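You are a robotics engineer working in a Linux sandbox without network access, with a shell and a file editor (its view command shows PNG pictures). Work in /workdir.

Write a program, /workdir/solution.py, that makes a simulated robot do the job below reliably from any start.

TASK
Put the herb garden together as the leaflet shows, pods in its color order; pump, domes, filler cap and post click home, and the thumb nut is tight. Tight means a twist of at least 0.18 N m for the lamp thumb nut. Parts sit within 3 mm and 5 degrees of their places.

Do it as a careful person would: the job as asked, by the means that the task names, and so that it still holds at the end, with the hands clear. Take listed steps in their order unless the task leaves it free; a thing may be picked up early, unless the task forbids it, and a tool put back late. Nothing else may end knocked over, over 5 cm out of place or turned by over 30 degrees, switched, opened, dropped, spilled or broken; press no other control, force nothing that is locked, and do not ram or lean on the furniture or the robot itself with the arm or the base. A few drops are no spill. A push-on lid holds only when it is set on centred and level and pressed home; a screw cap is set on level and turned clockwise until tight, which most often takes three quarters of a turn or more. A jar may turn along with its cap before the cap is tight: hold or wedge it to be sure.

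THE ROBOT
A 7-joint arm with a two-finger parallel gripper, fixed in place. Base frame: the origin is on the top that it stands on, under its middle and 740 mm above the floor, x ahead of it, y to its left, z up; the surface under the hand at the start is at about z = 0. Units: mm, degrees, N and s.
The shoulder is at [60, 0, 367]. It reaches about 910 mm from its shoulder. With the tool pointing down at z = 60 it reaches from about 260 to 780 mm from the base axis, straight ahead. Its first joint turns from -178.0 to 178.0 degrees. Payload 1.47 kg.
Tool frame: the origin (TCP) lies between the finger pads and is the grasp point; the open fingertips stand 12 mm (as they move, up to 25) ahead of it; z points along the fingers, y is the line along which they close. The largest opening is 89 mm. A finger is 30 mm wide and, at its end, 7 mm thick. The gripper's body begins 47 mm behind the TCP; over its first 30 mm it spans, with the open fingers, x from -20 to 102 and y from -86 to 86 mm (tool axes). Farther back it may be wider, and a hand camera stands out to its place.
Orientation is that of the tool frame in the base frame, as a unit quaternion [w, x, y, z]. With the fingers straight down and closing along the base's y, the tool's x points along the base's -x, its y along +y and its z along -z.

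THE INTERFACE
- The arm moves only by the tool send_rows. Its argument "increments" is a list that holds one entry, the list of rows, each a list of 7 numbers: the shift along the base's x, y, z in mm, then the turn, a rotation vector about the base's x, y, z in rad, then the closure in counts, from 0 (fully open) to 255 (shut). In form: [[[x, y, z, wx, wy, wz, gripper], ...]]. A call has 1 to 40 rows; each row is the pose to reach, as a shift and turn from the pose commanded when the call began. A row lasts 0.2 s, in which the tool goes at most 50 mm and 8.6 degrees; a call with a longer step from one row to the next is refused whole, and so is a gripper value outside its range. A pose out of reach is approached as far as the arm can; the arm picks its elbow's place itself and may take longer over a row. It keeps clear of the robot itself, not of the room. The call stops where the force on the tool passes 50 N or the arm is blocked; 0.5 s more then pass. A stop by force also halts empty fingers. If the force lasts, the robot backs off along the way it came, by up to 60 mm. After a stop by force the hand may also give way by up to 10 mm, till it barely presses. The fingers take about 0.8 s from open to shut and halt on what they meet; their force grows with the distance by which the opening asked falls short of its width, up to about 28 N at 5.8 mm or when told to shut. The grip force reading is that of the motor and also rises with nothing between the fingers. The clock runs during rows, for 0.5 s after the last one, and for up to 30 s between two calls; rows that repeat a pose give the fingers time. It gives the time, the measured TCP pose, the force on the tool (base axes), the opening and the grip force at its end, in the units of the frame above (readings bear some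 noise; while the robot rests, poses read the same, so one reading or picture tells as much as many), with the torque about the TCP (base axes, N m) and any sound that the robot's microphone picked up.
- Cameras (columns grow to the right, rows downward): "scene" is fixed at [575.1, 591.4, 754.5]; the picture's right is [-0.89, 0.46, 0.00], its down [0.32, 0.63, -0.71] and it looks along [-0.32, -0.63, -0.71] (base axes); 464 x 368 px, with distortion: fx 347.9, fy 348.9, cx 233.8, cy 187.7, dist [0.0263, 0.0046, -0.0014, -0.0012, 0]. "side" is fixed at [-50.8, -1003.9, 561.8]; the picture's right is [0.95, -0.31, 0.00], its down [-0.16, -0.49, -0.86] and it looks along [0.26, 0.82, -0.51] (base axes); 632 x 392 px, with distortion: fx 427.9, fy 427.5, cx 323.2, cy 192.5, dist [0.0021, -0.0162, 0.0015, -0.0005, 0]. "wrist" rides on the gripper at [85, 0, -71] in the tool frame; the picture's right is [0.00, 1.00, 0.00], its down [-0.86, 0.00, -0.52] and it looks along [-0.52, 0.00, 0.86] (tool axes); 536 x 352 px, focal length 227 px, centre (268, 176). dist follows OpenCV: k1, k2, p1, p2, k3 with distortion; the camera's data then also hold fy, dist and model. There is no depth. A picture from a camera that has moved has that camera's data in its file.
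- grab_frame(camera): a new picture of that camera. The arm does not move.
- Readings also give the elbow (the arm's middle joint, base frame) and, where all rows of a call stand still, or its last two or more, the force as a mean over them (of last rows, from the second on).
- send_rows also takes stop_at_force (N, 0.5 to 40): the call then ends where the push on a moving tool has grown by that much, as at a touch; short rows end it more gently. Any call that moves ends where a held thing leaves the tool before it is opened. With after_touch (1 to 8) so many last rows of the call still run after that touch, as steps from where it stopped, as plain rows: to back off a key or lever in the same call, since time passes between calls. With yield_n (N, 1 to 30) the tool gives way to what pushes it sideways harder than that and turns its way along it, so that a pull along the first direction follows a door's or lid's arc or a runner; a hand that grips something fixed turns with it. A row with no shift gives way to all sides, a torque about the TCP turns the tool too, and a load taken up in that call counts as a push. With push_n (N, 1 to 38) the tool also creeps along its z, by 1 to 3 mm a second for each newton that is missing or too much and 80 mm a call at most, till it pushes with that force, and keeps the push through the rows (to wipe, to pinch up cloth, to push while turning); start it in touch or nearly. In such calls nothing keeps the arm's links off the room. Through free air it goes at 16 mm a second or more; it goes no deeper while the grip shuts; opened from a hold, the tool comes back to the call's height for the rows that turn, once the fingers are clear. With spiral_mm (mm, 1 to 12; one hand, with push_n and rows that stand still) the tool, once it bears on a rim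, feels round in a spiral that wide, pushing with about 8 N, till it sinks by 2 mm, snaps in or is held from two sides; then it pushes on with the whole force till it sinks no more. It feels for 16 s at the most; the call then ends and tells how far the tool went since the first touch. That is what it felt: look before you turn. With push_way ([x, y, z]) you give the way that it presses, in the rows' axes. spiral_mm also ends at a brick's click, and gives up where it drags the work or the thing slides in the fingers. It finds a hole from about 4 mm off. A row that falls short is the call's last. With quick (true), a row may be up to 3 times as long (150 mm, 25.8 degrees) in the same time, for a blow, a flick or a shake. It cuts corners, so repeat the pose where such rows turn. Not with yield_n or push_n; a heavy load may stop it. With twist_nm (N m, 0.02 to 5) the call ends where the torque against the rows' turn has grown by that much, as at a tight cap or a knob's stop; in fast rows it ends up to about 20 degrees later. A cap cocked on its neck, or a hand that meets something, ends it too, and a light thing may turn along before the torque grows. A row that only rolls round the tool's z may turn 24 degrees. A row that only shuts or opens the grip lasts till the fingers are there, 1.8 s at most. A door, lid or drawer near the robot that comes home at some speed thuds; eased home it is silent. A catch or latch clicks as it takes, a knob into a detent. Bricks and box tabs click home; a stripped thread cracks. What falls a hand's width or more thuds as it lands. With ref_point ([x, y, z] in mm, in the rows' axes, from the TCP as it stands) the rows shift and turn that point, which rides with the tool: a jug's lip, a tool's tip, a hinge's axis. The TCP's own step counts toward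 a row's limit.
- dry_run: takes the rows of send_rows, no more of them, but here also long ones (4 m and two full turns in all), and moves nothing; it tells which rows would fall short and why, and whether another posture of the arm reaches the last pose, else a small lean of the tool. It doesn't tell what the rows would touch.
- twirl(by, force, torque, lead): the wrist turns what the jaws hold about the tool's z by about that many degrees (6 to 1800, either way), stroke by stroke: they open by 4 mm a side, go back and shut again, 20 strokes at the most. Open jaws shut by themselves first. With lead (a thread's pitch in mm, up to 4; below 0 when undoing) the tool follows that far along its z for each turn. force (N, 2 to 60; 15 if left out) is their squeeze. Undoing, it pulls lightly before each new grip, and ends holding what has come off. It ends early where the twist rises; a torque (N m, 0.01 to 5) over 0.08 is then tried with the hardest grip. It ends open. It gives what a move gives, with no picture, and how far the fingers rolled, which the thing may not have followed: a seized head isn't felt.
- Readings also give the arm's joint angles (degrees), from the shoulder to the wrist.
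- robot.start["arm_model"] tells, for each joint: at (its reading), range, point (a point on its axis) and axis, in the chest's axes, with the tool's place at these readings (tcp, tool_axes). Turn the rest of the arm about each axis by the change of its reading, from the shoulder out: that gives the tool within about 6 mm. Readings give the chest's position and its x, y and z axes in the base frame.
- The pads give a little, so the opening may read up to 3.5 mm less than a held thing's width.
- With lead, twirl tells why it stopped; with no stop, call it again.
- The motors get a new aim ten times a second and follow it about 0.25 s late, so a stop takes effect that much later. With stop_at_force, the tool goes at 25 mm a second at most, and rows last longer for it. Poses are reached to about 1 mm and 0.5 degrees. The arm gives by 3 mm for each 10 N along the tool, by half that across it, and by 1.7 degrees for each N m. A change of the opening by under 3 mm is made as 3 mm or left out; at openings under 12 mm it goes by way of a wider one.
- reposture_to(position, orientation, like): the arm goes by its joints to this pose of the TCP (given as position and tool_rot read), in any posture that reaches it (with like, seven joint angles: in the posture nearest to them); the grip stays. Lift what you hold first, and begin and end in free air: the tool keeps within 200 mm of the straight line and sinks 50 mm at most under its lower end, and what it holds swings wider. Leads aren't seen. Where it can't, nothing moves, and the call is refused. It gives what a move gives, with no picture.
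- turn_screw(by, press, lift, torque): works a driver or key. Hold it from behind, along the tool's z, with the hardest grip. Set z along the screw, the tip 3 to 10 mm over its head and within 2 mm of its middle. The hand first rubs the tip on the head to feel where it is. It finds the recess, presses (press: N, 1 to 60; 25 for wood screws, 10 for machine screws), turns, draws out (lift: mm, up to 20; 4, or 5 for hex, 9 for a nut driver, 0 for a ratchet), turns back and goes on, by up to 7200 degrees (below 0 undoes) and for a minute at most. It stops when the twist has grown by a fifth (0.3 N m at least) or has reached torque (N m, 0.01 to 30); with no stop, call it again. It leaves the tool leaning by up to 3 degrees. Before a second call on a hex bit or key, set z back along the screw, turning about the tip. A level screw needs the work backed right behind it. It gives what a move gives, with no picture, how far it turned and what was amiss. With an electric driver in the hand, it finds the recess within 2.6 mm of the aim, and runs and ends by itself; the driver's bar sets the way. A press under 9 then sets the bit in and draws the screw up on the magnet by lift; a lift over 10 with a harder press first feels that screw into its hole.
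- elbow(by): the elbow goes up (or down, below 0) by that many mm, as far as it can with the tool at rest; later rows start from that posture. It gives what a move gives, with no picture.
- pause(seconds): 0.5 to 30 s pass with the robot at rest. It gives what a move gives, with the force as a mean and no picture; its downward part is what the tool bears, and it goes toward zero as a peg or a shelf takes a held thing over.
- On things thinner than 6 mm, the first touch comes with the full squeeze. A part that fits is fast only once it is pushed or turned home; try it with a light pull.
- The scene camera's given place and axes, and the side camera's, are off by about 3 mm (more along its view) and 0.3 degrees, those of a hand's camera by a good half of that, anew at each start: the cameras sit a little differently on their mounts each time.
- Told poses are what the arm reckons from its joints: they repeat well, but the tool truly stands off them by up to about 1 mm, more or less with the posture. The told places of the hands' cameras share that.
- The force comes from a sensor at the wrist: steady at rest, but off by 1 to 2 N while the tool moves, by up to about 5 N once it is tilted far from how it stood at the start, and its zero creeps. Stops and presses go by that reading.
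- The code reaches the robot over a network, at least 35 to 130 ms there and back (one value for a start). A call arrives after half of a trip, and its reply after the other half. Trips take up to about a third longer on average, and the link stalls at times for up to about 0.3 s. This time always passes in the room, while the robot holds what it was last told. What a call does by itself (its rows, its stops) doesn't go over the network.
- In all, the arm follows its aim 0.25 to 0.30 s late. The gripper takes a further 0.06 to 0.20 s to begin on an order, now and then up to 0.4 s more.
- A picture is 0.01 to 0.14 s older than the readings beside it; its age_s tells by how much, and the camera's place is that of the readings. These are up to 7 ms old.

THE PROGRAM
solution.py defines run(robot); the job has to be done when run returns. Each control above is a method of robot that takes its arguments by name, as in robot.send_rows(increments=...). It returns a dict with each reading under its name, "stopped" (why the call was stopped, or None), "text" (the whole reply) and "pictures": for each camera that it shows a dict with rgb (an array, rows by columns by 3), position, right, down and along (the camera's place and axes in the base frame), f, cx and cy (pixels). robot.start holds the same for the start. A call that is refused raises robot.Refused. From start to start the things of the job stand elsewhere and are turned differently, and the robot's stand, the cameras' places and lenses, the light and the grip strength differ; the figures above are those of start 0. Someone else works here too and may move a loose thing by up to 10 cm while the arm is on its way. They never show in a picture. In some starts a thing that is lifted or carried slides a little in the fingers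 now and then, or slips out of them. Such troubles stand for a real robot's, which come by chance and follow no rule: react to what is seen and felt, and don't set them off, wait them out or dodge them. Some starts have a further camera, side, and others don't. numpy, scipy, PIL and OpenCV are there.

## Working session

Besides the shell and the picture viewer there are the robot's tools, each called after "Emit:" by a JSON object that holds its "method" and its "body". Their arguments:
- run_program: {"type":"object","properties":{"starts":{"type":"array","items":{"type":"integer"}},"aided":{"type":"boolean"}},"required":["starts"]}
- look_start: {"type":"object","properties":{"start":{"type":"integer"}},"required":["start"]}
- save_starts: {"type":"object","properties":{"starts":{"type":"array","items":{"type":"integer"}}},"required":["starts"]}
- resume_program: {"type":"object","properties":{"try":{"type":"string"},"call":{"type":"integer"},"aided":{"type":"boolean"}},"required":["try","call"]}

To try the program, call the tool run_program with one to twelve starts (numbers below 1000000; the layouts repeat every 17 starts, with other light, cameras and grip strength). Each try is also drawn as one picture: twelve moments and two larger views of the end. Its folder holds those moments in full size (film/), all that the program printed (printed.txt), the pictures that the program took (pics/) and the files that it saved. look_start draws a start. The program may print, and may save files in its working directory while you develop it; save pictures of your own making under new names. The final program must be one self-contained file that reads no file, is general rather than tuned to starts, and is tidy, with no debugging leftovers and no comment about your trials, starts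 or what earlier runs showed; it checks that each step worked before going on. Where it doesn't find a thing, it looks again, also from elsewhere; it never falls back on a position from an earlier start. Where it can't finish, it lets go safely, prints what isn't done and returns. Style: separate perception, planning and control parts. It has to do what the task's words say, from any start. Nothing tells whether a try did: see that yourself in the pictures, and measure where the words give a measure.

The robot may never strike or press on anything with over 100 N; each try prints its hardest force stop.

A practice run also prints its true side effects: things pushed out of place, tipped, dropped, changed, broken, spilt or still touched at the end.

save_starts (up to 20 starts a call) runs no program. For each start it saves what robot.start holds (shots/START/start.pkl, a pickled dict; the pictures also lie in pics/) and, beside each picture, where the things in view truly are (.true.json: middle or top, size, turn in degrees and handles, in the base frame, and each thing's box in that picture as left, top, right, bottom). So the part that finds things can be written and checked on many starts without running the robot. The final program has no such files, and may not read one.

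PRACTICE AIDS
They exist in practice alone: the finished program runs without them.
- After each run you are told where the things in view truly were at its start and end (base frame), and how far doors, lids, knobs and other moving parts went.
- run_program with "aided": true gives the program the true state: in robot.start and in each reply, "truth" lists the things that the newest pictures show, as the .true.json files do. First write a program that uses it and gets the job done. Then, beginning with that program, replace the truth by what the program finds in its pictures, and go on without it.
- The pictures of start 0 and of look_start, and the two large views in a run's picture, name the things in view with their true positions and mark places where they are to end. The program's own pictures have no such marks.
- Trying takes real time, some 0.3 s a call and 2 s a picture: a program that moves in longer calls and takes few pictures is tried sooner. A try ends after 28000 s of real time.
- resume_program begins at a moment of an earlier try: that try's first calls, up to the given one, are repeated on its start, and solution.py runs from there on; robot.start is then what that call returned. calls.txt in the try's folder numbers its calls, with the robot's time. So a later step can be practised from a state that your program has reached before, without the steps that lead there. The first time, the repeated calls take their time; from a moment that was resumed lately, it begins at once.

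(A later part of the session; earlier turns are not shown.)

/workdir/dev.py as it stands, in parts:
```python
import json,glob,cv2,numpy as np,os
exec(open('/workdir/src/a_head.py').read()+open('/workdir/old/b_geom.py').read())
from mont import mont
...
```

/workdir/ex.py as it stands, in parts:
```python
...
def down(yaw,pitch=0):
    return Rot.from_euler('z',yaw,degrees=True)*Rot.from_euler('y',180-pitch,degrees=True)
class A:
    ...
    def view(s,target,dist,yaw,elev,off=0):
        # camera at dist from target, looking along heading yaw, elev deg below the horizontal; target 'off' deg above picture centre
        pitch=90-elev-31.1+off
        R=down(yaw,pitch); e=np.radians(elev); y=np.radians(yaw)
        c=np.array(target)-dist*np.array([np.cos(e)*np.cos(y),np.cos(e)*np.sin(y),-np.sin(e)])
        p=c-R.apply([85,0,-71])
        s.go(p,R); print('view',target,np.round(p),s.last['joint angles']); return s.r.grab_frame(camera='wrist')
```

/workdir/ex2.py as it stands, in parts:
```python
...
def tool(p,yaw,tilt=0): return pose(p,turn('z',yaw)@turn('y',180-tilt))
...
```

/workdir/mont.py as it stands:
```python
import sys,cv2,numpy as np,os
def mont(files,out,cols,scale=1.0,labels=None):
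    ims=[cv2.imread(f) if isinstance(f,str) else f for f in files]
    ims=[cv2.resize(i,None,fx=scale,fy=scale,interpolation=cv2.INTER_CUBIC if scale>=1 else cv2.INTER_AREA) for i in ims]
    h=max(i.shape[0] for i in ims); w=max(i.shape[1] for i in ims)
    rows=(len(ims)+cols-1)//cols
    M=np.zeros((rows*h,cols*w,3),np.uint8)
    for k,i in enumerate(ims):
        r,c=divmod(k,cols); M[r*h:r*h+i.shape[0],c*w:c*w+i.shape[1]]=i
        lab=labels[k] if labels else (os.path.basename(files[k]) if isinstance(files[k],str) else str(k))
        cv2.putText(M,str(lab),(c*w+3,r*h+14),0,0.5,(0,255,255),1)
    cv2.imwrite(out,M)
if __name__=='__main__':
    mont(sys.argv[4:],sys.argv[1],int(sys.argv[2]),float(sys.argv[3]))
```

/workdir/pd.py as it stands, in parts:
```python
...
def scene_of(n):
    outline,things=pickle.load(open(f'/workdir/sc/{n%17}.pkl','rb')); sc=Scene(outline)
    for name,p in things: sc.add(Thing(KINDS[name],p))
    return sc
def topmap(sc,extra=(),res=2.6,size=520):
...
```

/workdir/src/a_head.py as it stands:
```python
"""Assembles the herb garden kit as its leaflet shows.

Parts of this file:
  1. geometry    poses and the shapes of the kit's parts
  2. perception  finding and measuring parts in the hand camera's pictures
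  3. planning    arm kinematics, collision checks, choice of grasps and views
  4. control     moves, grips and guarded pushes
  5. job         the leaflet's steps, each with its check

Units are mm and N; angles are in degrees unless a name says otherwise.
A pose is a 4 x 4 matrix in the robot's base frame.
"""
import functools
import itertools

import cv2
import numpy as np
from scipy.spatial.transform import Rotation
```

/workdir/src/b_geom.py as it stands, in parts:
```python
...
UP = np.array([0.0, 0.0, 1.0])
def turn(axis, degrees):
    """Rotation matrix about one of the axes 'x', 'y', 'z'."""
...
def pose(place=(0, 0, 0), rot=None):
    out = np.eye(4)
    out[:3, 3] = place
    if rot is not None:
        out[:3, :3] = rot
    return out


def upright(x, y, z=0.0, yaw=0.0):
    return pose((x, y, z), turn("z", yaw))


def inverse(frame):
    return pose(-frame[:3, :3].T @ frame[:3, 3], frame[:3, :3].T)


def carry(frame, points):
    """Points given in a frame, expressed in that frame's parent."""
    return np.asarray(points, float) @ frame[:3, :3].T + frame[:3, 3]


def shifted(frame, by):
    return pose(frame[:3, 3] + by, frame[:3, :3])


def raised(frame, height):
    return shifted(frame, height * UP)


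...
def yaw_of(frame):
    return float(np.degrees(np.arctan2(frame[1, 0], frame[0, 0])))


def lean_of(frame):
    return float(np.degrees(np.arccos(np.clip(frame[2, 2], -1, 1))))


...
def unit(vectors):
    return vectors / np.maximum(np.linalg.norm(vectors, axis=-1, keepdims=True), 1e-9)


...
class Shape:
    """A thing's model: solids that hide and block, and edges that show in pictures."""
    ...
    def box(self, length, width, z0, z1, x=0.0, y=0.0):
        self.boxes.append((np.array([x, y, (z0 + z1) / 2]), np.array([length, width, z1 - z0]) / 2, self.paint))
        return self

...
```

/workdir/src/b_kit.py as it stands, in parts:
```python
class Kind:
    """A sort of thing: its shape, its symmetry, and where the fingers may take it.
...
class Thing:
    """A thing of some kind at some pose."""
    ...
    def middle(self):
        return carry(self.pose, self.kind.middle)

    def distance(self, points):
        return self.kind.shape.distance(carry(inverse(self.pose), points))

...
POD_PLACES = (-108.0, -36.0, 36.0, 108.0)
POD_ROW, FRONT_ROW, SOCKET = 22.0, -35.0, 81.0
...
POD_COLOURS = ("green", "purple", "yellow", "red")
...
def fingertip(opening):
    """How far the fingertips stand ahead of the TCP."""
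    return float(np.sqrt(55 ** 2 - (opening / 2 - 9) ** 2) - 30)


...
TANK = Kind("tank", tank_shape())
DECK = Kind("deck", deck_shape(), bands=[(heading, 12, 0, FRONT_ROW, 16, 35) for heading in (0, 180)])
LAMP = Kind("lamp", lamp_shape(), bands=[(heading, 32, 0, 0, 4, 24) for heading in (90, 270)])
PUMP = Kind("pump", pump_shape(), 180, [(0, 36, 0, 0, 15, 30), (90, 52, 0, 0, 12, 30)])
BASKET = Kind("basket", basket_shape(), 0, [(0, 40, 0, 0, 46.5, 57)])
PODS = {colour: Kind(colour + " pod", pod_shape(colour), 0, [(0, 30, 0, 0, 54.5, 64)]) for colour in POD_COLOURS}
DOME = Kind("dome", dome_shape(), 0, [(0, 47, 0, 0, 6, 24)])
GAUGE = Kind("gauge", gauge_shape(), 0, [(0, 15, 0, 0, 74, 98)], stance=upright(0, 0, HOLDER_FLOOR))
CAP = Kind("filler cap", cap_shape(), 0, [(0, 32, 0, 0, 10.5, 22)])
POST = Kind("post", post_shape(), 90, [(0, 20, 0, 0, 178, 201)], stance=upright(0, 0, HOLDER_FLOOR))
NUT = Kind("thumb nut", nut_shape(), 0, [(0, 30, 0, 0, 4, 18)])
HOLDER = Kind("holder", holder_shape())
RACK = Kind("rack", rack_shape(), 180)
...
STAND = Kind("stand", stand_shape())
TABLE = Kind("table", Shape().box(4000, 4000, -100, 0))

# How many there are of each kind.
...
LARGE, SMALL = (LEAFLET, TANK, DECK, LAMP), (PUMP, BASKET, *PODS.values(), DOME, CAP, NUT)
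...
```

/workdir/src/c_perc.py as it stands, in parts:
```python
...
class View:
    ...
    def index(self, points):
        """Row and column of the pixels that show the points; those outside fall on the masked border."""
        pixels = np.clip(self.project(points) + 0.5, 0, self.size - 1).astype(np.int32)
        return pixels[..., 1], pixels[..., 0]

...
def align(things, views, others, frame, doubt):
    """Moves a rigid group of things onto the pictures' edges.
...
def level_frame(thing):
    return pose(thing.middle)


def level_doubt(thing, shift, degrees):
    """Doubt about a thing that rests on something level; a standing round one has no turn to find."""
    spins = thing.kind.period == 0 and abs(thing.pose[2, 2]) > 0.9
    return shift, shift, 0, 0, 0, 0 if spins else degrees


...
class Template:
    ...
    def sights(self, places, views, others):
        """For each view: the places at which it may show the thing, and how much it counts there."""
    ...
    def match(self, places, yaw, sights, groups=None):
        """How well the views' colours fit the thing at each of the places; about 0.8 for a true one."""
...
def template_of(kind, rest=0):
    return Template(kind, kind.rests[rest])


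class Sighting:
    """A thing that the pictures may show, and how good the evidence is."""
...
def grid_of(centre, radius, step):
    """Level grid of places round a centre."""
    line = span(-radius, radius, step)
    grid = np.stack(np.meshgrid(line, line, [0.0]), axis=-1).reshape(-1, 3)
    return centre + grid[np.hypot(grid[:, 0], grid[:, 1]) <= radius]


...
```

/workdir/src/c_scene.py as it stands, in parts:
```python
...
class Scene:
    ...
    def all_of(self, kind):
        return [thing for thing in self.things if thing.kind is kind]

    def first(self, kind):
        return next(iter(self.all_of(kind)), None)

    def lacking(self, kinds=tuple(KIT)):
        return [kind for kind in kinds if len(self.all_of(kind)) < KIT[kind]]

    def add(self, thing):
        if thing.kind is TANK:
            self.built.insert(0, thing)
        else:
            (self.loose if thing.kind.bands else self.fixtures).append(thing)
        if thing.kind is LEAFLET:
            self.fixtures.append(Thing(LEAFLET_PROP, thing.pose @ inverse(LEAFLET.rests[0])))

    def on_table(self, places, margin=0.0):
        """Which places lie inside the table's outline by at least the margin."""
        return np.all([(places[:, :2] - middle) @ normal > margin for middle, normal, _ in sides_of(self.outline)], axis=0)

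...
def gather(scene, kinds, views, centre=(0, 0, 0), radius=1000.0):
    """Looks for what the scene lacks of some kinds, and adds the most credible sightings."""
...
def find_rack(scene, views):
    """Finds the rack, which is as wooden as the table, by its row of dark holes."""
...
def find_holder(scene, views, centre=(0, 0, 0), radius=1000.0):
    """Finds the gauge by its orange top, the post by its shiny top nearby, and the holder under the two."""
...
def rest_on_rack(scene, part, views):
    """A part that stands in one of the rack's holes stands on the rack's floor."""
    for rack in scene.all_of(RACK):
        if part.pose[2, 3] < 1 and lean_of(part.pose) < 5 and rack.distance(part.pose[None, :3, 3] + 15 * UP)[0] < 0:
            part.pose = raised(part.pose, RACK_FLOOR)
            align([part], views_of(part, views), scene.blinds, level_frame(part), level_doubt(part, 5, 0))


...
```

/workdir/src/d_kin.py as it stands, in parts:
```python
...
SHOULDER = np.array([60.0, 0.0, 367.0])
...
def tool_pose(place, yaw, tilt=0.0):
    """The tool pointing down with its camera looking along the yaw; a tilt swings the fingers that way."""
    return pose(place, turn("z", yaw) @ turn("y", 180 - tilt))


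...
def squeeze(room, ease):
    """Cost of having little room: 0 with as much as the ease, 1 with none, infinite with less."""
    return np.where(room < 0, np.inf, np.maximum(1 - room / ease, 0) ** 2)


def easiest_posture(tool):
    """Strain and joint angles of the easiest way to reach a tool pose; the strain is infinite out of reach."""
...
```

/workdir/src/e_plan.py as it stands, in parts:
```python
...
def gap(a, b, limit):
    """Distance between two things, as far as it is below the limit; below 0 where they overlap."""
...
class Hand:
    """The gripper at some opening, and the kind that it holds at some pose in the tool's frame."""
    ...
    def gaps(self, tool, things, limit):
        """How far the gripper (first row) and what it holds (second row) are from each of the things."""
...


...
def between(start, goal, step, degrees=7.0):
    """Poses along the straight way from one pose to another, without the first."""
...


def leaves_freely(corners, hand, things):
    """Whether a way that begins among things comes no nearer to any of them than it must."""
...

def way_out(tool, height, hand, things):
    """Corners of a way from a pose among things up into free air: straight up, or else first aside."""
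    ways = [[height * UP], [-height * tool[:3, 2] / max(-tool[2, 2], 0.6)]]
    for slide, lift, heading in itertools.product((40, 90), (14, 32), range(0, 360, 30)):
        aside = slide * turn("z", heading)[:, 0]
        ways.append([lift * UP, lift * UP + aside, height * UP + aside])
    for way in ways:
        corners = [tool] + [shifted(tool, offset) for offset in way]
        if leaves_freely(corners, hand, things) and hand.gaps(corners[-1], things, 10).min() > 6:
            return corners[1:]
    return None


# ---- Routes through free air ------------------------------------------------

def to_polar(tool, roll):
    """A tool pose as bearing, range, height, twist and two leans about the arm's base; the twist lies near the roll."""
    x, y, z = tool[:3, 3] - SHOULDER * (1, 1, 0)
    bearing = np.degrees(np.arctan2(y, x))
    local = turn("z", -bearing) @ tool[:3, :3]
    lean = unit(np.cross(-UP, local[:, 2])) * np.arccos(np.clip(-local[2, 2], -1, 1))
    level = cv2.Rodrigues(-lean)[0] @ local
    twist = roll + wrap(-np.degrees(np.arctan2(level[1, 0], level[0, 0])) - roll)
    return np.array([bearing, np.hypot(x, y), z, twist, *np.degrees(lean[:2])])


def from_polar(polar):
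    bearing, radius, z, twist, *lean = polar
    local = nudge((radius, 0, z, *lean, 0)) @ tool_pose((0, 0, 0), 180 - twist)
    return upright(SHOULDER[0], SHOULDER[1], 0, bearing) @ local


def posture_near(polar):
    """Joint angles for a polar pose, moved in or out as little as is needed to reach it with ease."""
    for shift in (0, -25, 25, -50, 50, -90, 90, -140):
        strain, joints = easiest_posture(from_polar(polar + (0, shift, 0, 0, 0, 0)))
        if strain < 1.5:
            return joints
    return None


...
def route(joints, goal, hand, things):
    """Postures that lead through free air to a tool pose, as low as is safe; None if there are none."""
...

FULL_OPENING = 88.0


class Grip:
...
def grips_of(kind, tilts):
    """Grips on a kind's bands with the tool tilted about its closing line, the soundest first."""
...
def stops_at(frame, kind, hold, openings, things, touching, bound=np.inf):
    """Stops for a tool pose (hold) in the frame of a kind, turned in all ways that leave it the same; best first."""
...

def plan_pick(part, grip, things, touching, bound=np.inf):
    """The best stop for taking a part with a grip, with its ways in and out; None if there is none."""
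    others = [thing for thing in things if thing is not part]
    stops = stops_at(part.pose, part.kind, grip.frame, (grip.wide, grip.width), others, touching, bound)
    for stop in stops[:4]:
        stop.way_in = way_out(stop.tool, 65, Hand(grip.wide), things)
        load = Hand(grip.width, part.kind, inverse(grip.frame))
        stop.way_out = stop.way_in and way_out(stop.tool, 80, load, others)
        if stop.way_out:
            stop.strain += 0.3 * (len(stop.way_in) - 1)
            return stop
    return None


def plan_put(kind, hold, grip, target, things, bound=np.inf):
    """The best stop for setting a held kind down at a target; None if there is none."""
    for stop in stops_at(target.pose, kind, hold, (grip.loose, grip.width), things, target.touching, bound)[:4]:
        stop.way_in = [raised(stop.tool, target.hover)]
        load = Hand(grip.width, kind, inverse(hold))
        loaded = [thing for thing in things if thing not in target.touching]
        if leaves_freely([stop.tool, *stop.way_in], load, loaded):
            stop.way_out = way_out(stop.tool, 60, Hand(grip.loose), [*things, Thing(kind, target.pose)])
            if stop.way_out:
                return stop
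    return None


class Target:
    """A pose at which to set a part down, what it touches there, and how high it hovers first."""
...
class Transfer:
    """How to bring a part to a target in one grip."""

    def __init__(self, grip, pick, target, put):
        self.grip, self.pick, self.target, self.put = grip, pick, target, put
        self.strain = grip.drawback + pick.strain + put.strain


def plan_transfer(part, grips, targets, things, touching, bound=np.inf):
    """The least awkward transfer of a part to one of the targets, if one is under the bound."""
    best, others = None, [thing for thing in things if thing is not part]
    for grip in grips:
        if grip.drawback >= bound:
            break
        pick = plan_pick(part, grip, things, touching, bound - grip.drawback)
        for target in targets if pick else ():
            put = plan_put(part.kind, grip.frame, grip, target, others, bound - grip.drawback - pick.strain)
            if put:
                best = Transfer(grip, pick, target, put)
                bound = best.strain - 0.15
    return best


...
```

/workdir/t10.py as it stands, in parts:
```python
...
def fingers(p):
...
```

View /workdir/v/map.png

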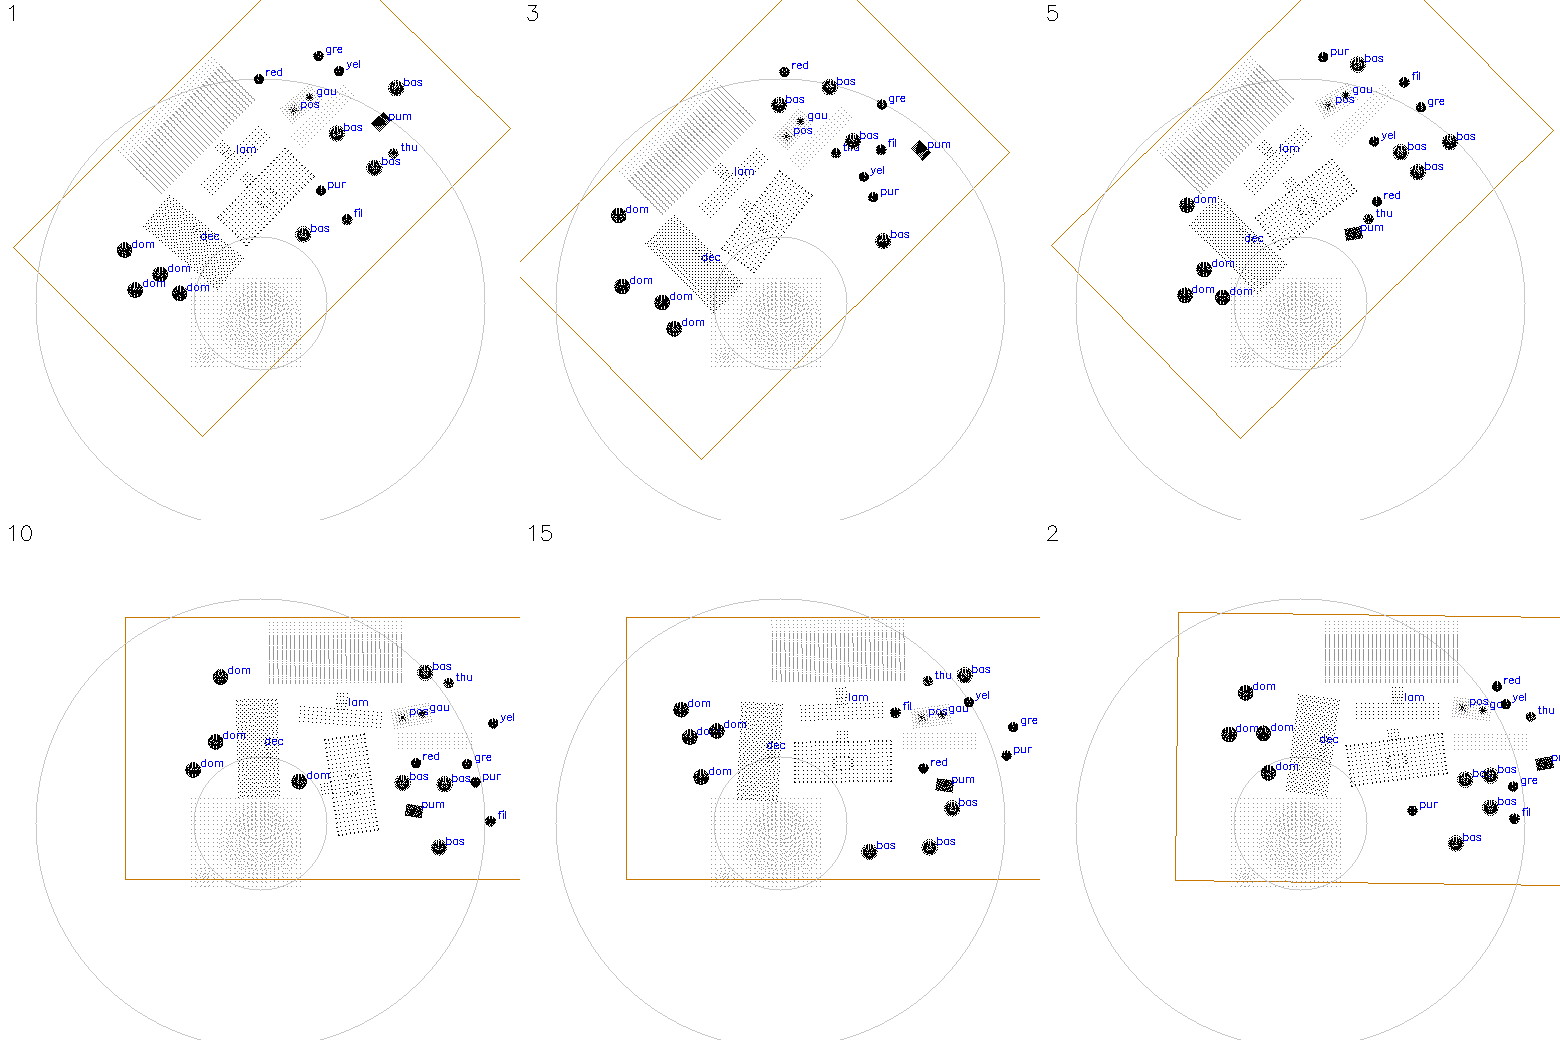

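```bash
cd /workdir && cat > p3.py <<'EOF'
exec(open('/workdir/pd.py').read())
TILTS=(0,12,-12,22,-22,32,-32)
ims=[]
for n in (1,3,5):
    sc=scene_of(n); d=sc.first(DECK); others=[t for t in sc.things if t is not d]
    print(n,d.pose[:3,3],yaw_of(d.pose),[(t.kind.name,round(gap(d,t,60),1)) for t in others if gap(d,t,60)<60])
    P=carry(d.pose,d.kind.skin); under=P[(abs(P[:,0])<140)&(P[:,1]<220)]; print(' under',(140-abs(under[:,0])).max(),(220-under[:,1]).max(), np.minimum(140-abs(under[:,0]),220-under[:,1]).max())
    for g in grips_of(DECK,TILTS)[:40:3]:
        st=stops_at(d.pose,DECK,g.frame,(g.wide,g.width),others,[sc.top])
        print('   ',round(g.drawback,2),round(180-lean_of(g.frame)),[round(s.strain,2) for s in st],end='')
    print()
    ims.append(topmap(sc,res=1.3,size=800)[130:650,100:620])
cv2.imwrite('v/map.png',np.hstack(ims))
for n,k in ((1,'green'),(5,'purple'),(10,'yellow'),(15,'green')):
    sc=scene_of(n); p=sc.first(PODS[k]); others=[t for t in sc.things if t is not p]
    print(n,np.hypot(*(p.pose[:2,3]-(60,0))))
    for tl in (12,22,32,42):
      for g in grips_of(p.kind,(tl,-tl))[:2]:
        st=stops_at(p.pose,p.kind,g.frame,(g.wide,g.width),others,[sc.top])
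        print('   ',round(g.drawback,2),round(180-lean_of(g.frame)),[round(s.strain,2) for s in st[:2]],end='')
    print()
EOF
python3 p3.py
```

```text
1 [255.95 212.95  -0.  ] 49.49094818428272 [('table', np.float64(-0.0)), ('stand', np.float64(43.2)), ('leaflet', np.float64(24.9)), ('dome', np.float64(58.8)), ('tank', np.float64(37.4))]
 under 34.150790541686206 108.00502296110206 34.150790541686206
    0.0 0 [0.66]    0.05 0 [0.59]    0.21 12 [1.63]    0.21 12 [1.63]    0.34 12 [0.18]    0.36 0 [0.59]    0.36 12 [0.15]    0.39 12 [1.5]    0.39 12 [0.15]    0.39 12 [1.79]    0.52 12 [0.14]    0.54 12 [1.44]    0.54 12 [0.14]    0.54 12 [1.71]
3 [187.26 274.8   -0.  ] 44.855745672213445 [('table', np.float64(-0.0)), ('stand', np.float64(41.6)), ('leaflet', np.float64(28.9)), ('tank', np.float64(31.9))]
 under 108.46251757173505 100.60739076244641 54.52987680619478
    0.0 0 []    0.05 0 [0.78]    0.21 12 []    0.21 12 [3.17]    0.34 12 [0.17]    0.36 0 [0.64]    0.36 12 [0.14]    0.39 12 []    0.39 12 [0.14]    0.39 12 []    0.52 12 [0.13]    0.54 12 []    0.54 12 [0.13]    0.54 12 [3.28]
5 [247.7  198.39  -0.  ] 45.014925362753964 [('table', np.float64(-0.0)), ('stand', np.float64(30.5)), ('leaflet', np.float64(44.9)), ('dome', np.float64(43.1)), ('dome', np.float64(26.9)), ('tank', np.float64(18.2))]
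 under 47.84218067225814 131.23659392081066 47.84218067225814
    0.0 0 [2.13]    0.05 0 [1.49]    0.21 12 [3.67]    0.21 12 [3.67]    0.34 12 [1.89]    0.36 0 [1.0]    0.36 12 [1.04]    0.39 12 [3.1]    0.39 12 [1.49]    0.39 12 []    0.52 12 [0.64]    0.54 12 [2.91]    0.54 12 [1.03]    0.54 12 [3.68]
1 814.3314754024761
    0.16 12 []    0.16 12 []    0.54 22 []    0.54 22 []    1.14 32 [1.25]    1.14 32 [1.25]    1.96 42 []    1.96 42 []
5 792.1184342901742
    0.16 12 []    0.16 12 []    0.54 22 [1.68]    0.54 22 [1.4]    1.14 32 [1.26]    1.14 32 [0.41]    1.96 42 []    1.96 42 []
10 812.4288805234397
    0.16 12 []    0.16 12 []    0.54 22 []    0.54 22 []    1.14 32 [0.34, 0.66]    1.14 32 [0.3, 0.33]    1.96 42 [0.4, 0.73]    1.96 42 [0.34, 0.62]
15 807.9184470452652
    0.16 12 []    0.16 12 []    0.54 22 []    0.54 22 []    1.14 32 [0.2, 0.2]    1.14 32 [0.2, 0.2]    1.96 42 [0.29, 0.99]    1.96 42 [0.28, 0.68]
```

View /workdir/v/map.png

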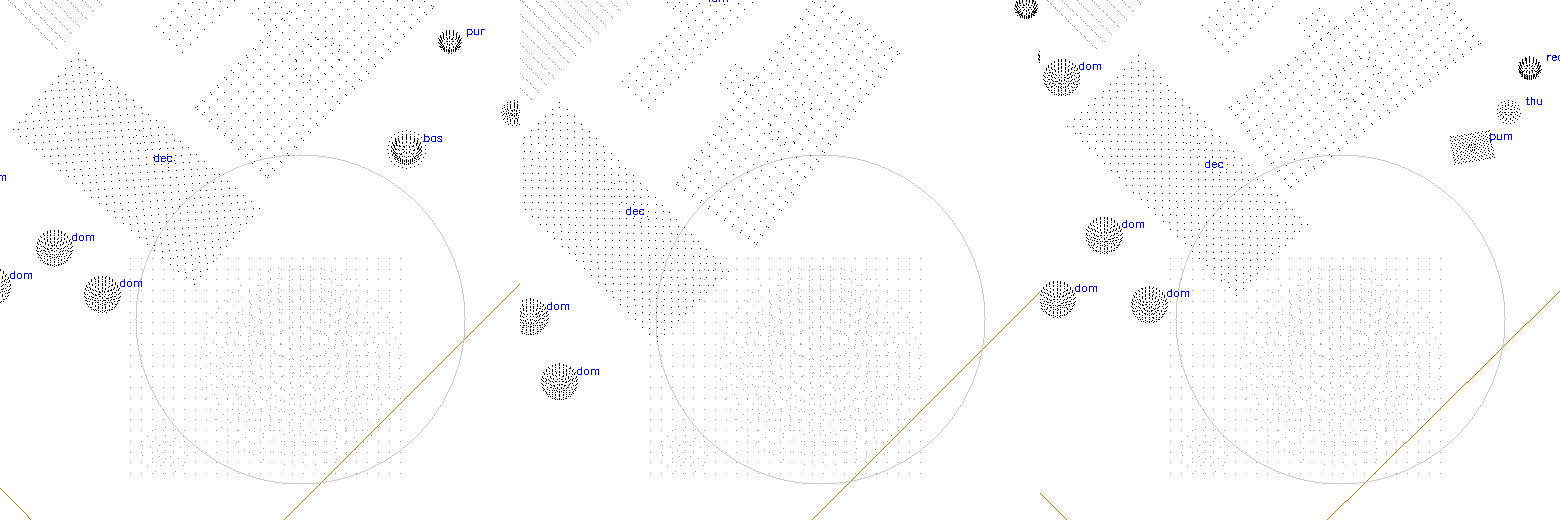

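```bash
cd /workdir && cp -r src old/src_ctx3 && python3 - <<'EOF'
import re
p='src/e_plan.py'; s=open(p).read()
a=s.index('def way_out('); b=s.index('# ---- Routes through free air')
s=s[:a]+'''def way_out(tool, height, hand, things):
    """Corners of a way from a pose among things up into free air: straight up, or else first aside."""
    ways = [[height * UP], [-height * tool[:3, 2] / max(-tool[2, 2], 0.6)]]
    for lift, heading in itertools.product((14, 32), range(0, 360, 45)):
        aside = 40 * turn("z", heading)[:, 0]
        ways.append([lift * UP, lift * UP + aside, height * UP + aside])
    return first_free([[shifted(tool, offset) for offset in way] for way in ways], tool, hand, things)


def first_free(ways, tool, hand, things):
    """The first of some ways that leads freely from a pose into free air; None if none does."""
    return next((way for way in ways
                 if hand.gaps(way[-1], things, 10).min() > 6 and leaves_freely([tool, *way], hand, things)), None)


def ways_from_under(part, things, height):
    """Ways (poses of the part) out from under something that overhangs a part, the roomiest first; none if it can
    be lifted straight up."""
    def room(start, goal, least):
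        """The least gap on a straight way, as far as it is above the least of interest."""
        found = 15.0
        for frame in between(start, goal, 12)[::-1]:
            found = min([gap(Thing(part.kind, frame), thing, found) for thing in things], default=found)
            if found <= least:
                break
        return found

    things = [thing for thing in things if thing.kind is not TABLE and gap(part, thing, 160) < 160]
    if room(part.pose, raised(part.pose, height), -1) > min([3, *(gap(part, thing, 4) - 0.8 for thing in things)]):
        return []
    ways = []
    for slide, heading, spin in itertools.product(range(30, 131, 20), range(0, 360, 15), (0, -10, 10)):
        least = max([4.0, *(found for found, _ in ways)]) + 0.3
        aside = pose(part.pose[:3, 3] + slide * turn("z", heading)[:, 0], turn("z", spin) @ part.pose[:3, :3])
        for lift in (30, 18) if room(raised(aside, 30), raised(aside, height), least) > least else ():
            corners = [raised(part.pose, lift), raised(aside, lift), raised(aside, height)]
            ways.append((min(room(a, b, least) for a, b in zip(corners, corners[1:])), corners))
    return [corners for found, corners in sorted(ways, key=lambda way: -way[0])[:3] if found > 4]


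'''+s[b:]
a=s.index('def plan_pick('); b=s.index('def plan_put(')
s=s[:a]+'''def plan_pick(part, grip, things, touching, escapes, bound=np.inf):
    """The best stop for taking a part with a grip, with its ways in and out; None if there is none."""
    others = [thing for thing in things if thing is not part]
    load = Hand(grip.width, part.kind, inverse(grip.frame))
    for stop in stops_at(part.pose, part.kind, grip.frame, (grip.wide, grip.width), others, touching, bound)[:4]:
        if escapes:
            ways = [[frame @ stop.spin @ grip.frame for frame in way] for way in escapes]
            stop.way_out = first_free(ways, stop.tool, load, others)
        else:
            stop.way_out = way_out(stop.tool, LIFT, load, others)
        stop.way_in = stop.way_out and way_out(stop.tool, 65, Hand(grip.wide), things)
        if stop.way_in:
            stop.strain += 0.3 * (len(stop.way_in) - 1)
            return stop
    return None


'''+s[b:]
s=s.replace('''FULL_OPENING = 88.0
''','''FULL_OPENING = 88.0
LIFT = 85.0         # how high a part is lifted before it travels
''')
s=s.replace('''    best, others = None, [thing for thing in things if thing is not part]
    for grip in grips:
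        if grip.drawback >= bound:
            break
        pick = plan_pick(part, grip, things, touching, bound - grip.drawback)''','''    best, others = None, [thing for thing in things if thing is not part]
    escapes = ways_from_under(part, others, LIFT + 30)
    for grip in grips:
        if grip.drawback >= bound:
            break
        pick = plan_pick(part, grip, things, touching, escapes, bound - grip.drawback)''')
open(p,'w').write(s)
EOF
cat > p3.py <<'EOF'
exec(open('/workdir/pd.py').read())
for n in (1,3,5,7,15,16,0):
    sc=scene_of(n); d=sc.first(DECK); others=[t for t in sc.things if t is not d]; t0=time.time()
    W=ways_from_under(d,others,115)
    print(n,round(time.time()-t0,1),[((w[1][:3,3]-d.pose[:3,3]).round().tolist(),round(yaw_of(w[1])-yaw_of(d.pose)),round(min(gap(Thing(DECK,f),t,30) for a,b in zip(w,w[1:]) for f in between(a,b,4) for t in others),1)) for w in W])
EOF
python3 p3.py
```

```text
1 1.2 [([34.0, 126.0, 30.0], 10, np.float64(14.4)), ([34.0, 126.0, 18.0], 10, np.float64(10.7)), ([65.0, 113.0, 30.0], 10, np.float64(5.4))]
3 1.1 [([28.0, 106.0, 30.0], 10, np.float64(10.4)), ([28.0, 106.0, 18.0], 10, np.float64(5.7))]
5 1.0 []
7 0.6 [([90.0, 0.0, 30.0], -10, np.float64(15.0)), ([90.0, 0.0, 18.0], -10, np.float64(12.0)), ([90.0, 0.0, 30.0], 0, np.float64(11.8))]
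15 0.4 [([30.0, 0.0, 30.0], 0, np.float64(14.2)), ([30.0, 0.0, 18.0], 0, np.float64(7.9))]
16 0.5 [([90.0, 0.0, 30.0], -10, np.float64(14.8)), ([90.0, 0.0, 18.0], -10, np.float64(7.4)), ([90.0, 0.0, 30.0], 0, np.float64(10.9))]
0 0.0 []
```

```bash
cd /workdir && python3 - <<'EOF'
p='src/e_plan.py'; s=open(p).read()
a=s.index('def ways_from_under('); b=s.index('# ---- Routes through free air')
s=s[:a]+'''def way_from_under(part, things, height):
    """Poses that lead a part out from under something that overhangs it; none if it can be lifted straight up."""
    things = [thing for thing in things if thing.kind is not TABLE and gap(part, thing, 160) < 160]

    def pose_of(cell):
        x, y, z, spin = np.multiply(cell, (14, 14, 12.5, 5))
        return pose(part.pose[:3, 3] + (x, y, z), turn("z", spin) @ part.pose[:3, :3])

    @functools.lru_cache(maxsize=None)
    def room(cell):
        moved = Thing(part.kind, pose_of(cell))
        return min((gap(moved, thing, 16) for thing in things), default=16)

    def passed(a, b):
        return [tuple(cell) for cell in np.linspace(a, b, 2 * np.abs(np.subtract(a, b)).max() + 1).round(2)]

    top, start = int(height / 12.5), (0, 0, 0, 0)
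    if min(map(room, passed(start, (0, 0, top, 0)))) > min(3, room(start) - 0.8):
        return []
    moves = [move for move in itertools.product((-1, 0, 1), repeat=4) if np.abs(move).sum() == 1]
    queue, seen = [(0, 1, [start, (0, 0, 1, 0)])], set()
    while queue and len(seen) < 6000:
        _, cost, cells = heapq.heappop(queue)
        if cells[-1][2] == top:
            corners = [1]
            while corners[-1] < len(cells) - 1:
                a = corners[-1]
                corners.append(next(b for b in range(len(cells) - 1, a, -1) if b == a + 1 or
                                    min(map(room, passed(cells[a], cells[b]))) > min(map(room, cells[a:b + 1])) - 1))
            return [pose_of(cells[corner]) for corner in corners]
        for cell in {tuple(np.add(cells[-1], move).tolist()) for move in moves} - seen:
            seen.add(cell)
            if cell[2] > 0 and room(cell) > 4:
                longer = cost + 1 + 12 * float(squeeze(room(cell) - 4, 12))
                heapq.heappush(queue, (longer + 3 * (top - cell[2]), longer, [*cells, cell]))
    return []


'''+s[b:]
s=s.replace('escapes = ways_from_under(part, others, LIFT + 30)','escape = way_from_under(part, others, LIFT + 45)')
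s=s.replace('touching, escapes, bound','touching, escape, bound')
s=s.replace('''        if escapes:
            ways = [[frame @ stop.spin @ grip.frame for frame in way] for way in escapes]
            stop.way_out = first_free(ways, stop.tool, load, others)''','''        if escape:
            stop.way_out = first_free([[frame @ stop.spin @ grip.frame for frame in escape]], stop.tool, load, others)''')
open(p,'w').write(s)
p='src/a_head.py'; s=open(p).read(); s=s.replace('import functools\n','import functools\nimport heapq\n'); open(p,'w').write(s)
EOF
cat > p3.py <<'EOF'
exec(open('/workdir/pd.py').read())
for n in (1,3,5,7,15,16,0):
    sc=scene_of(n); d=sc.first(DECK); others=[t for t in sc.things if t is not d]; t0=time.time()
    w=way_from_under(d,others,130)
    print(n,round(time.time()-t0,1),[(f[:3,3]-d.pose[:3,3]).round().astype(int).tolist()+[round(yaw_of(f)-yaw_of(d.pose))] for f in w],w and round(min(gap(Thing(DECK,f),t,30) for a,b in zip(w,w[1:]) for f in between(a,b,4) for t in others),1))
EOF
python3 p3.py
```

```text
1 1.5 [[0, 0, 12, 0], [28, 56, 38, 15], [28, 56, 125, 15]] 14.0
3 2.0 [[0, 0, 12, 0], [0, 70, 25, 5], [14, 112, 38, 5], [14, 112, 125, 5]] 11.5
5 2.1 [[0, 0, 12, 0], [14, 0, 25, -25], [56, 14, 38, -35], [70, 28, 125, -40]] 7.8
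7 0.4 [[0, 0, 12, 0], [70, 0, 38, 0], [70, 0, 125, 0]] 10.1
15 0.1 [[0, 0, 12, 0], [28, 0, 112, 0], [28, 0, 125, 0]] 1.9
16 0.9 [[0, 0, 12, 0], [70, 0, 50, 0], [70, 0, 125, 0]] 0.6
0 0.0 [] []
```

```bash
cd /workdir && python3 - <<'EOF'
p='src/e_plan.py'; s=open(p).read()
s=s.replace('''    queue, seen = [(0, 1, [start, (0, 0, 1, 0)])], set()''','''    queue, seen = [(0, 0, [start, (0, 0, 1, 0)])], set()''')
s=s.replace('''        _, cost, cells = heapq.heappop(queue)''','''        cells = heapq.heappop(queue)[-1]''')
s=s.replace('''                longer = cost + 1 + 12 * float(squeeze(room(cell) - 4, 12))
                heapq.heappush(queue, (longer + 3 * (top - cell[2]), longer, [*cells, cell]))''','''                heapq.heappush(queue, (-int(min(room(cell), 13)), len(cells) - 2 * cell[2], [*cells, cell]))''')
open(p,'w').write(s)
EOF
python3 p3.py
```

```text
1 1.2 [[0, 0, 12, 0], [28, 56, 38, 15], [28, 56, 125, 15]] 14.0
3 1.7 [[0, 0, 12, 0], [0, 112, 25, 15], [0, 112, 125, 15]] 12.9
5 1.9 [[0, 0, 12, 0], [14, 0, 25, -25], [56, 14, 38, -40], [70, 28, 125, -40]] 6.2
7 0.5 [[0, 0, 12, 0], [84, 0, 38, 0], [84, 0, 125, 0]] 10.2
15 0.1 [[0, 0, 12, 0], [28, 0, 112, 0], [28, 0, 125, 0]] 1.9
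16 0.9 [[0, 0, 12, 0], [84, 0, 50, -5], [84, 0, 125, -5]] 3.8
0 0.0 [] []
```

```bash
cd /workdir && cat > p4.py <<'EOF'
exec(open('/workdir/pd.py').read())
for n in (15,16):
    sc=scene_of(n); d=sc.first(DECK); others=[t for t in sc.things if t is not d]
    w=way_from_under(d,others,130)
    print([min((round(float(gap(Thing(DECK,f),t,30)),1),t.kind.name[:4]) for t in others) for f in between(w[0],w[1],6)])
EOF
python3 p4.py
```

```text
[(6.4, 'stan'), (11.2, 'stan'), (14.5, 'stan'), (10.3, 'stan'), (4.7, 'stan'), (1.5, 'stan'), (3.1, 'stan'), (4.6, 'stan'), (6.2, 'stan'), (7.7, 'stan'), (9.3, 'stan'), (10.8, 'stan'), (12.4, 'stan'), (14.0, 'stan'), (16.2, 'stan'), (20.0, 'stan'), (24.5, 'stan'), (28.3, 'stan')]
[(6.3, 'stan'), (10.7, 'stan'), (15.2, 'stan'), (19.8, 'stan'), (20.8, 'stan'), (18.4, 'stan'), (16.1, 'stan'), (13.7, 'stan'), (11.4, 'stan'), (9.1, 'stan'), (6.7, 'stan'), (4.4, 'stan'), (5.0, 'stan'), (9.6, 'stan'), (14.5, 'stan'), (19.5, 'stan')]
```

```bash
cd /workdir && python3 - <<'EOF'
p='src/e_plan.py'; s=open(p).read()
a=s.index('    def passed(a, b):'); b=s.index('    moves = [move')
s=s[:a]+'''    top = int(height / 12.5)
    if min(room((0, 0, z, 0)) for z in range(1, top + 1)) > min(3, room((0, 0, 0, 0)) - 0.8):
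        return []
'''+s[b:]
s=s.replace("[(0, 0, [start, (0, 0, 1, 0)])]","[(0, 0, [(0, 0, 1, 0)])]")
a=s.index('            corners = [1]\n'); b=s.index('        for cell in {tuple')
s=s[:a]+'''            return [pose_of(np.add(a, b) / 2) for a, b in zip([cells[0], *cells], [*cells, cells[-1]])]
'''+s[b:]
open(p,'w').write(s)
EOF
cat > p3.py <<'EOF'
exec(open('/workdir/pd.py').read())
for n in (1,3,5,7,15,16,0):
    sc=scene_of(n); d=sc.first(DECK); others=[t for t in sc.things if t is not d]; t0=time.time()
    w=way_from_under(d,others,130)
    print(n,round(time.time()-t0,1),[round(min(gap(Thing(DECK,f),t,30) for t in others)) for f in w])
EOF
python3 p3.py; grep -n "def stand_shape" -A4 src/b_kit.py
```

```text
1 1.0 [12, 19, 20, 20, 20, 20, 20, 16, 19, 21, 23, 19, 19, 19, 19, 19, 19, 24, 30, 30]
3 1.5 [12, 19, 20, 20, 20, 20, 20, 20, 20, 20, 20, 20, 19, 16, 14, 14, 14, 14, 14, 19, 26, 30]
5 1.5 [12, 18, 20, 20, 19, 18, 19, 14, 16, 13, 14, 10, 9, 11, 8, 7, 7, 8, 9, 9, 16, 17, 23, 28, 30, 30]
7 0.4 [8, 10, 17, 20, 20, 20, 21, 18, 20, 24, 26, 26, 26, 26, 30, 30, 30]
15 0.1 [2, 9, 17, 24, 24, 20, 20, 20, 20, 20, 25, 30, 30]
16 0.8 [2, 8, 15, 20, 20, 19, 20, 20, 20, 20, 23, 23, 20, 20, 20, 20, 20, 25, 30, 30]
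0 0.0 []
138:def stand_shape():
139-    """The robot's own plate, foot, column and pole."""
140-    shape = Shape().box(280, 350, 58, 100, y=45).cone(130, 0, 130, 22).cone(100, 22, 100, 58)
141-    return shape.cone(66, 100, 66, 430, x=60).cone(30, 100, 30, 1200, *POLE)
142-
```

```bash
cd /workdir && cat >> src/c_scene.py <<'EOF'


def read_table(scene, views, centre=(0, 0, 0), radius=1000.0):
    """Adds to the scene what it lacks and the views show within a radius of a centre."""
    gather(scene, LARGE, views, centre, radius)
    if scene.lacking([HOLDER]):
        find_holder(scene, views, centre, radius)
    known = list(scene.loose)
    gather(scene, SMALL, views, centre, radius)
    if scene.lacking([RACK]):
        find_rack(scene, views)
    for part in scene.loose:
        if part not in known:
            rest_on_rack(scene, part, views)


# ---- Measuring again from close by ------------------------------------------

def match_of(thing, views, others):
    """How well the views' colours fit a thing where it is."""
    rests = thing.kind.rests
    template = template_of(thing.kind, int(np.argmax([rest[2, :3] @ thing.pose[2, :3] for rest in rests])))
    frame = thing.pose @ inverse(template.rest)
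    places = frame[None, :3, 3]
    return float(template.match(places, yaw_of(frame), template.sights(places, views, others))[0])


def sight_again(scene, thing, views, shift=4.0):
    """A new sighting of a thing near the place where it is known to be."""
    others, seen = [other for other in scene.blinds if other is not thing], Thing(thing.kind, thing.pose)
    fit = align([seen], views, others, level_frame(seen), level_doubt(seen, shift, shift))
    return Sighting(seen, match_of(seen, views, others), fit)


def measure_base(scene, base, point, view, held):
    """Measures the built-in parts as one, then the one that takes the next part; gives the fit of the whole."""
    others = [thing for thing in scene.blinds if thing not in scene.built] + held
    before = [thing.pose for thing in scene.built]
    fit = align(scene.built, [view], others, pose(point), (5, 5, 0, 0, 0, 2))
    if fit.support < 0.25:
        for thing, frame in zip(scene.built, before):
            thing.pose = frame
    elif len(scene.built) > 1:
        spin = 0.5 if base.kind.radius > 150 else 0
        align([base], [view], others + scene.built, pose(point), (1.5, 1.5, 0, 0, 0, spin))
    return fit


class Load:
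    """A part in the fingers. Its pose there is the one at which it was gripped, moved by what the pictures show
    it to have slid since."""

    def __init__(self, part, grip, view):
        self.kind, self.grip = part.kind, grip
        gripped = inverse(view.tool) @ part.pose
        gripped[1, 3] -= (gripped @ grip.frame)[1, 3]
        self.gripped = self.in_hand = self.first = gripped
        self.first = self._seen(view, gripped, 0.4)

    def _seen(self, view, guess, doubt):
        part, closing = self.thing(view.tool, guess), view.tool[:3, 1]
        across = unit(np.cross(closing, UP))
        pads = pose(carry(view.tool, (0, 0, 12)), np.c_[across, closing, np.cross(across, closing)])
        align([part], [view], [], pads, doubt * np.array([2, 0.3, 8, 0.5, 10, 0.5]))
        return inverse(view.tool) @ part.pose

    def thing(self, tool, in_hand=None):
        return Thing(self.kind, tool @ (self.in_hand if in_hand is None else in_hand))

    def follow(self, view):
        """Takes in how the part has slid."""
        slide = self._seen(view, self.in_hand @ inverse(self.gripped) @ self.first, 1.0) @ inverse(self.first)
        moves = carry(slide @ self.gripped, self.kind.skin) - carry(self.gripped, self.kind.skin)
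        self.in_hand = slide @ self.gripped if np.abs(moves).max() > 1.2 else self.gripped
EOF
cat > src/e_step.py <<'EOF'


# ---- The leaflet's steps ----------------------------------------------------

TILTS = (0, 12, -12, 22, -22, 32, -32)
EASY = 3.0      # a transfer that strains more than this is compared with one by way of a new grip

# The parts that click home: the opening with which the fingertips press on them, and the height of their top.
CROWNS = {PUMP: (14, 30.0), DOME: (0, 38.0), CAP: (0, 24.0), POST: (0, 236.0)}


class Step:
    """The fitting of one part.

    base, place  the step whose part this one sits on, and its seat there
    entry        how far above its seat the part meets what takes it
    hover        how far above its seat the part waits while the camera measures
    part         the part, once it has been let go in its seat
    """

    def __init__(self, name, kind, base=None, place=(0, 0, 0), entry=0.0, hover=0.0):
        self.name, self.kind, self.base, self.place, self.entry, self.hover = name, kind, base, place, entry, hover
        self.tilts = (0,) if kind is NUT else TILTS
        self.part, self.home, self.done = None, False, False

    @property
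    def bases(self):
        return [self.base, *self.base.bases] if self.base else []

    @property
    def target(self):
        touching = [step.part for step in self.bases] if self.base.base else []
        return Target(self.base.part.pose @ pose(self.place), touching, self.hover)


def leaflet_steps(tank, order):
    """The fittings in the leaflet's order, for the pods' colours from left to right."""
    start = Step("tank", TANK)
    start.part, start.done = tank, True
    pump = Step("pump", PUMP, start, (0, -5, 11), 7, 95)
    deck = Step("deck", DECK, start, (0, 0, 79.5), 9, 30)
    baskets = [Step(f"basket {n + 1}", BASKET, deck, (x, POD_ROW, -29), 42, 60) for n, x in enumerate(POD_PLACES)]
    pods = [Step(f"{colour} pod", PODS[colour], basket, (0, 0, 3.5), 53.5, 72) for colour, basket in zip(order, baskets)]
    domes = [Step(f"dome {n + 1}", DOME, pod, (0, 0, 41), 23, 45) for n, pod in enumerate(pods)]
    gauge = Step("gauge", GAUGE, deck, (-108, FRONT_ROW, -47.5), 60.5, 80)
    cap = Step("filler cap", CAP, deck, (108, FRONT_ROW, 4.1), 9, 45)
    post = Step("post", POST, start, (0, SOCKET, 17.3), 68.7, 90)
    lamp = Step("lamp", LAMP, post, (0, 0, 201.7), 34, 55)
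    nut = Step("thumb nut", NUT, lamp, (0, 0, 24), 10.5, 30)
    return [pump, deck, *baskets, *pods, *domes, gauge, cap, post, lamp, nut]


def supports(scene):
    """What loose parts stand on."""
    return [scene.top, *scene.all_of(HOLDER), *scene.all_of(RACK)]


def free_spots(scene, part, count=4):
    """Targets on the table, in easy reach and with room round them, at which a part can be set down."""
    places = grid_of(SHOULDER * (1, 1, 0), 620, 25)
    ranges = np.linalg.norm(places[:, :2] - SHOULDER[:2], axis=1)
    width = np.linalg.norm((part.kind.high - part.kind.low)[:2]) / 2
    others = [thing for thing in scene.blinds if thing is not part]
    room = np.min([thing.distance(places + height * UP) for thing in others for height in (15, 70, 140)], axis=0)
    cost = 3 * squeeze(room - min(width, 70) - 12, 90) + ((ranges - 430) / 220) ** 2
    cost += np.linalg.norm(places[:, :2] - part.middle[:2], axis=1) / 900
    cost[~scene.on_table(places, width + 60)] = np.inf
    stance = upright(-part.kind.middle[0], -part.kind.middle[1])
    targets = []
    while len(targets) < count and np.isfinite(cost.min()):
        place = places[cost.argmin()]
        cost[np.linalg.norm(places - place, axis=1) < 90] = np.inf
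        for yaw in np.arange(0, part.kind.period or 1, 45):
            frame = upright(*place, yaw_of(part.pose) + yaw) @ stance
            if min(gap(Thing(part.kind, frame), thing, 12) for thing in others) >= 12:
                targets.append(Target(frame, [scene.top], 70))
    return targets


def plan_step(scene, step):
    """The loose part that is easiest to fit and its transfer: to its seat, or else to a spot from which a better
    grip can be had. None if there is neither."""
    parts = [part for part in scene.loose if part.kind is step.kind]
    seated, best, bound = grips_of(step.kind, step.tilts), None, np.inf
    for part in sorted(parts, key=lambda part: abs(np.linalg.norm(part.middle - SHOULDER) - 550)):
        transfer = plan_transfer(part, seated, [step.target], scene.things, supports(scene), bound)
        if transfer:
            best, bound = transfer, transfer.strain - 0.15
    for part in parts if bound > EASY else ():
        others = [thing for thing in scene.things if thing is not part]
        spots = [spot for spot in free_spots(scene, part)[:8] if
                 plan_transfer(Thing(part.kind, spot.pose), seated, [step.target], others, supports(scene), bound - 1.2)]
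        transfer = spots and plan_transfer(part, grips_of(part.kind, TILTS), spots, scene.things, supports(scene), bound)
        if transfer:
            best, bound = transfer, transfer.strain - 0.15
    return best


def plan_press(scene, step):
    """The opening and the stop with which the fingertips press on a part's top; None if there is none."""
    opening, height = CROWNS[step.kind]
    things = [thing for thing in scene.things if thing is not step.part]
    best, bound = None, np.inf
    for tilt, heading in itertools.product(TILTS, (0, 90) if step.kind.period == 180 else (0,)):
        frame = tool_pose((0, 0, height), heading, tilt) @ pose((-14 * np.sign(tilt), 0, -fingertip(opening)))
        drawback = 0.5 * (tilt != 0) + (tilt / 25) ** 2
        for stop in stops_at(step.target.pose, step.kind, frame, (opening,), things, (), bound - drawback)[:3]:
            stop.way_in = way_out(stop.tool, 45, Hand(opening), things)
            if stop.way_in:
                best, bound = stop, stop.strain + drawback - 0.1
                break
    return best
EOF
python3 - <<'EOF'
p='/workdir/src/e_plan.py'; s=open(p).read()
s=s.replace('''    def __init__(self, grip, pick, target, put):
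        self.grip, self.pick, self.target, self.put = grip, pick, target, put''','''    def __init__(self, part, grip, pick, target, put):
        self.part, self.grip, self.pick, self.target, self.put = part, grip, pick, target, put''')
s=s.replace("best = Transfer(grip, pick, target, put)","best = Transfer(part, grip, pick, target, put)")
open(p,'w').write(s)
p='/workdir/src/b_kit.py'; s=open(p).read()
s=s.replace('''TABLE = Kind("table", Shape().box(4000, 4000, -100, 0))
''','''TABLE = Kind("table", Shape().box(4000, 4000, -100, 0))
''')
open(p,'w').write(s)
EOF
cat > p1.py <<'EOF'
exec(open('/workdir/pd.py').read())
for n in map(int,sys.argv[1:]):
    sc=scene_of(n); out=[]; t0=time.time(); J=easiest_posture(tool_pose((400,0,350),90))[1]; LIT=[Thing(TABLE,upright(0,0,66))]
    for step in leaflet_steps(sc.built[0],POD_COLOURS):
        kind=step.kind
        if not sc.all_of(kind):
            step.part=Thing(kind,step.target.pose); sc.built.append(step.part); out.append(kind.name[:4]+':none'); continue
        for k in range(3):
            t1=time.time(); best=plan_step(sc,step)
            if best is None: out.append(kind.name[:4]+':FAIL'); bp=[p for p in sc.loose if p.kind is kind][0]; break
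            bp=best.part; t2=time.time()
            r1=route(J,best.pick.way_in[-1],Hand(best.grip.wide),sc.things+LIT)
            J1=easiest_posture(best.pick.way_out[-1])[1]
            r2=route(J1,best.put.way_in[-1],Hand(best.grip.width,kind,inverse(best.grip.frame)),[t for t in sc.things if t is not bp]+LIT)
            J=easiest_posture(best.put.way_out[-1])[1]; st=best.target.pose[2,3]<1
            if best.strain>1.5 or st or not r1 or not r2 or time.time()-t1>8:
              out.append('%s%s:%.1f/%d%s%s'%(kind.name[:4],'(stage)' if st else '',best.strain,round(180-lean_of(best.grip.frame)),'' if r1 else ' NOROUTE1','' if r2 else ' NOROUTE2')+('' if time.time()-t1<8 else '[%d+%ds]'%(t2-t1,time.time()-t2)))
            if not st: break
            bp.pose=best.target.pose
        sc.loose.remove(bp); bp.pose=step.target.pose; sc.built.append(bp); step.part=bp
        if kind in CROWNS:
            pr=plan_press(sc,step)
            if not pr or pr.strain>1.5 or lean_of(pr.tool)<179: out.append('press-%s:%s'%(kind.name[:4],pr and '%.1f/%d'%(pr.strain,round(180-lean_of(pr.tool)))))
    print(n,round(time.time()-t0),' '.join(out),flush=True)
EOF
export OMP_NUM_THREADS=1 OPENBLAS_NUM_THREADS=1; timeout 570 python3 p1.py 1 2 3 4 5 6 7 8 > o1.log 2>&1 & timeout 570 python3 p1.py 0 9 10 11 12 13 14 15 16 > o2.log 2>&1; wait; cat o1.log o2.log
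```

```text
1 33 bask:2.3/32 gree(stage):2.4/32
2 39 pump(stage):2.1/32[10+0s] red :1.8/12 thum(stage):2.4/32
3 36 press-dome:0.5/12
4 50 pump(stage):0.2/12[12+0s] pump:1.9/0 press-dome:0.5/12 press-dome:0.3/12
5 31 pump:2.0/0 bask:1.5/22 purp(stage):1.5/32
6 33 pump:1.7/0 press-dome:0.5/12
7 40 pump:1.7/12 deck:1.9/22 press-dome:0.4/12 press-dome:0.3/12
8 28 pump:2.5/0 bask:1.9/22 yell:1.7/22
0 63 pump:2.9/22 press-pump:1.0/12 deck:1.7/22 dome:0.9/22[8+0s] press-dome:0.4/22 press-dome:0.2/22 press-dome:0.3/12 gaug:1.8/32[8+0s]
9 22 
10 29 yell(stage):1.5/32 lamp:1.7/12 thum(stage):0.7/12
11 27 pump:2.6/12 deck:none thum(stage):0.6/22
12 25 pump:1.5/0 press-dome:0.6/12 gaug:none post:none thum(stage):0.2/12
13 21 pump:1.5/12 deck:2.2/22 gaug:none press-fill:0.6/12 post:none
14 19 pump:1.6/0 bask:1.5/22 gaug:none post:none
15 31 gree(stage):1.3/32 press-dome:0.3/12
16 41 pump:2.0/12 deck:2.2/22 bask:1.6/12 press-dome:0.4/12 press-dome:0.3/12
```

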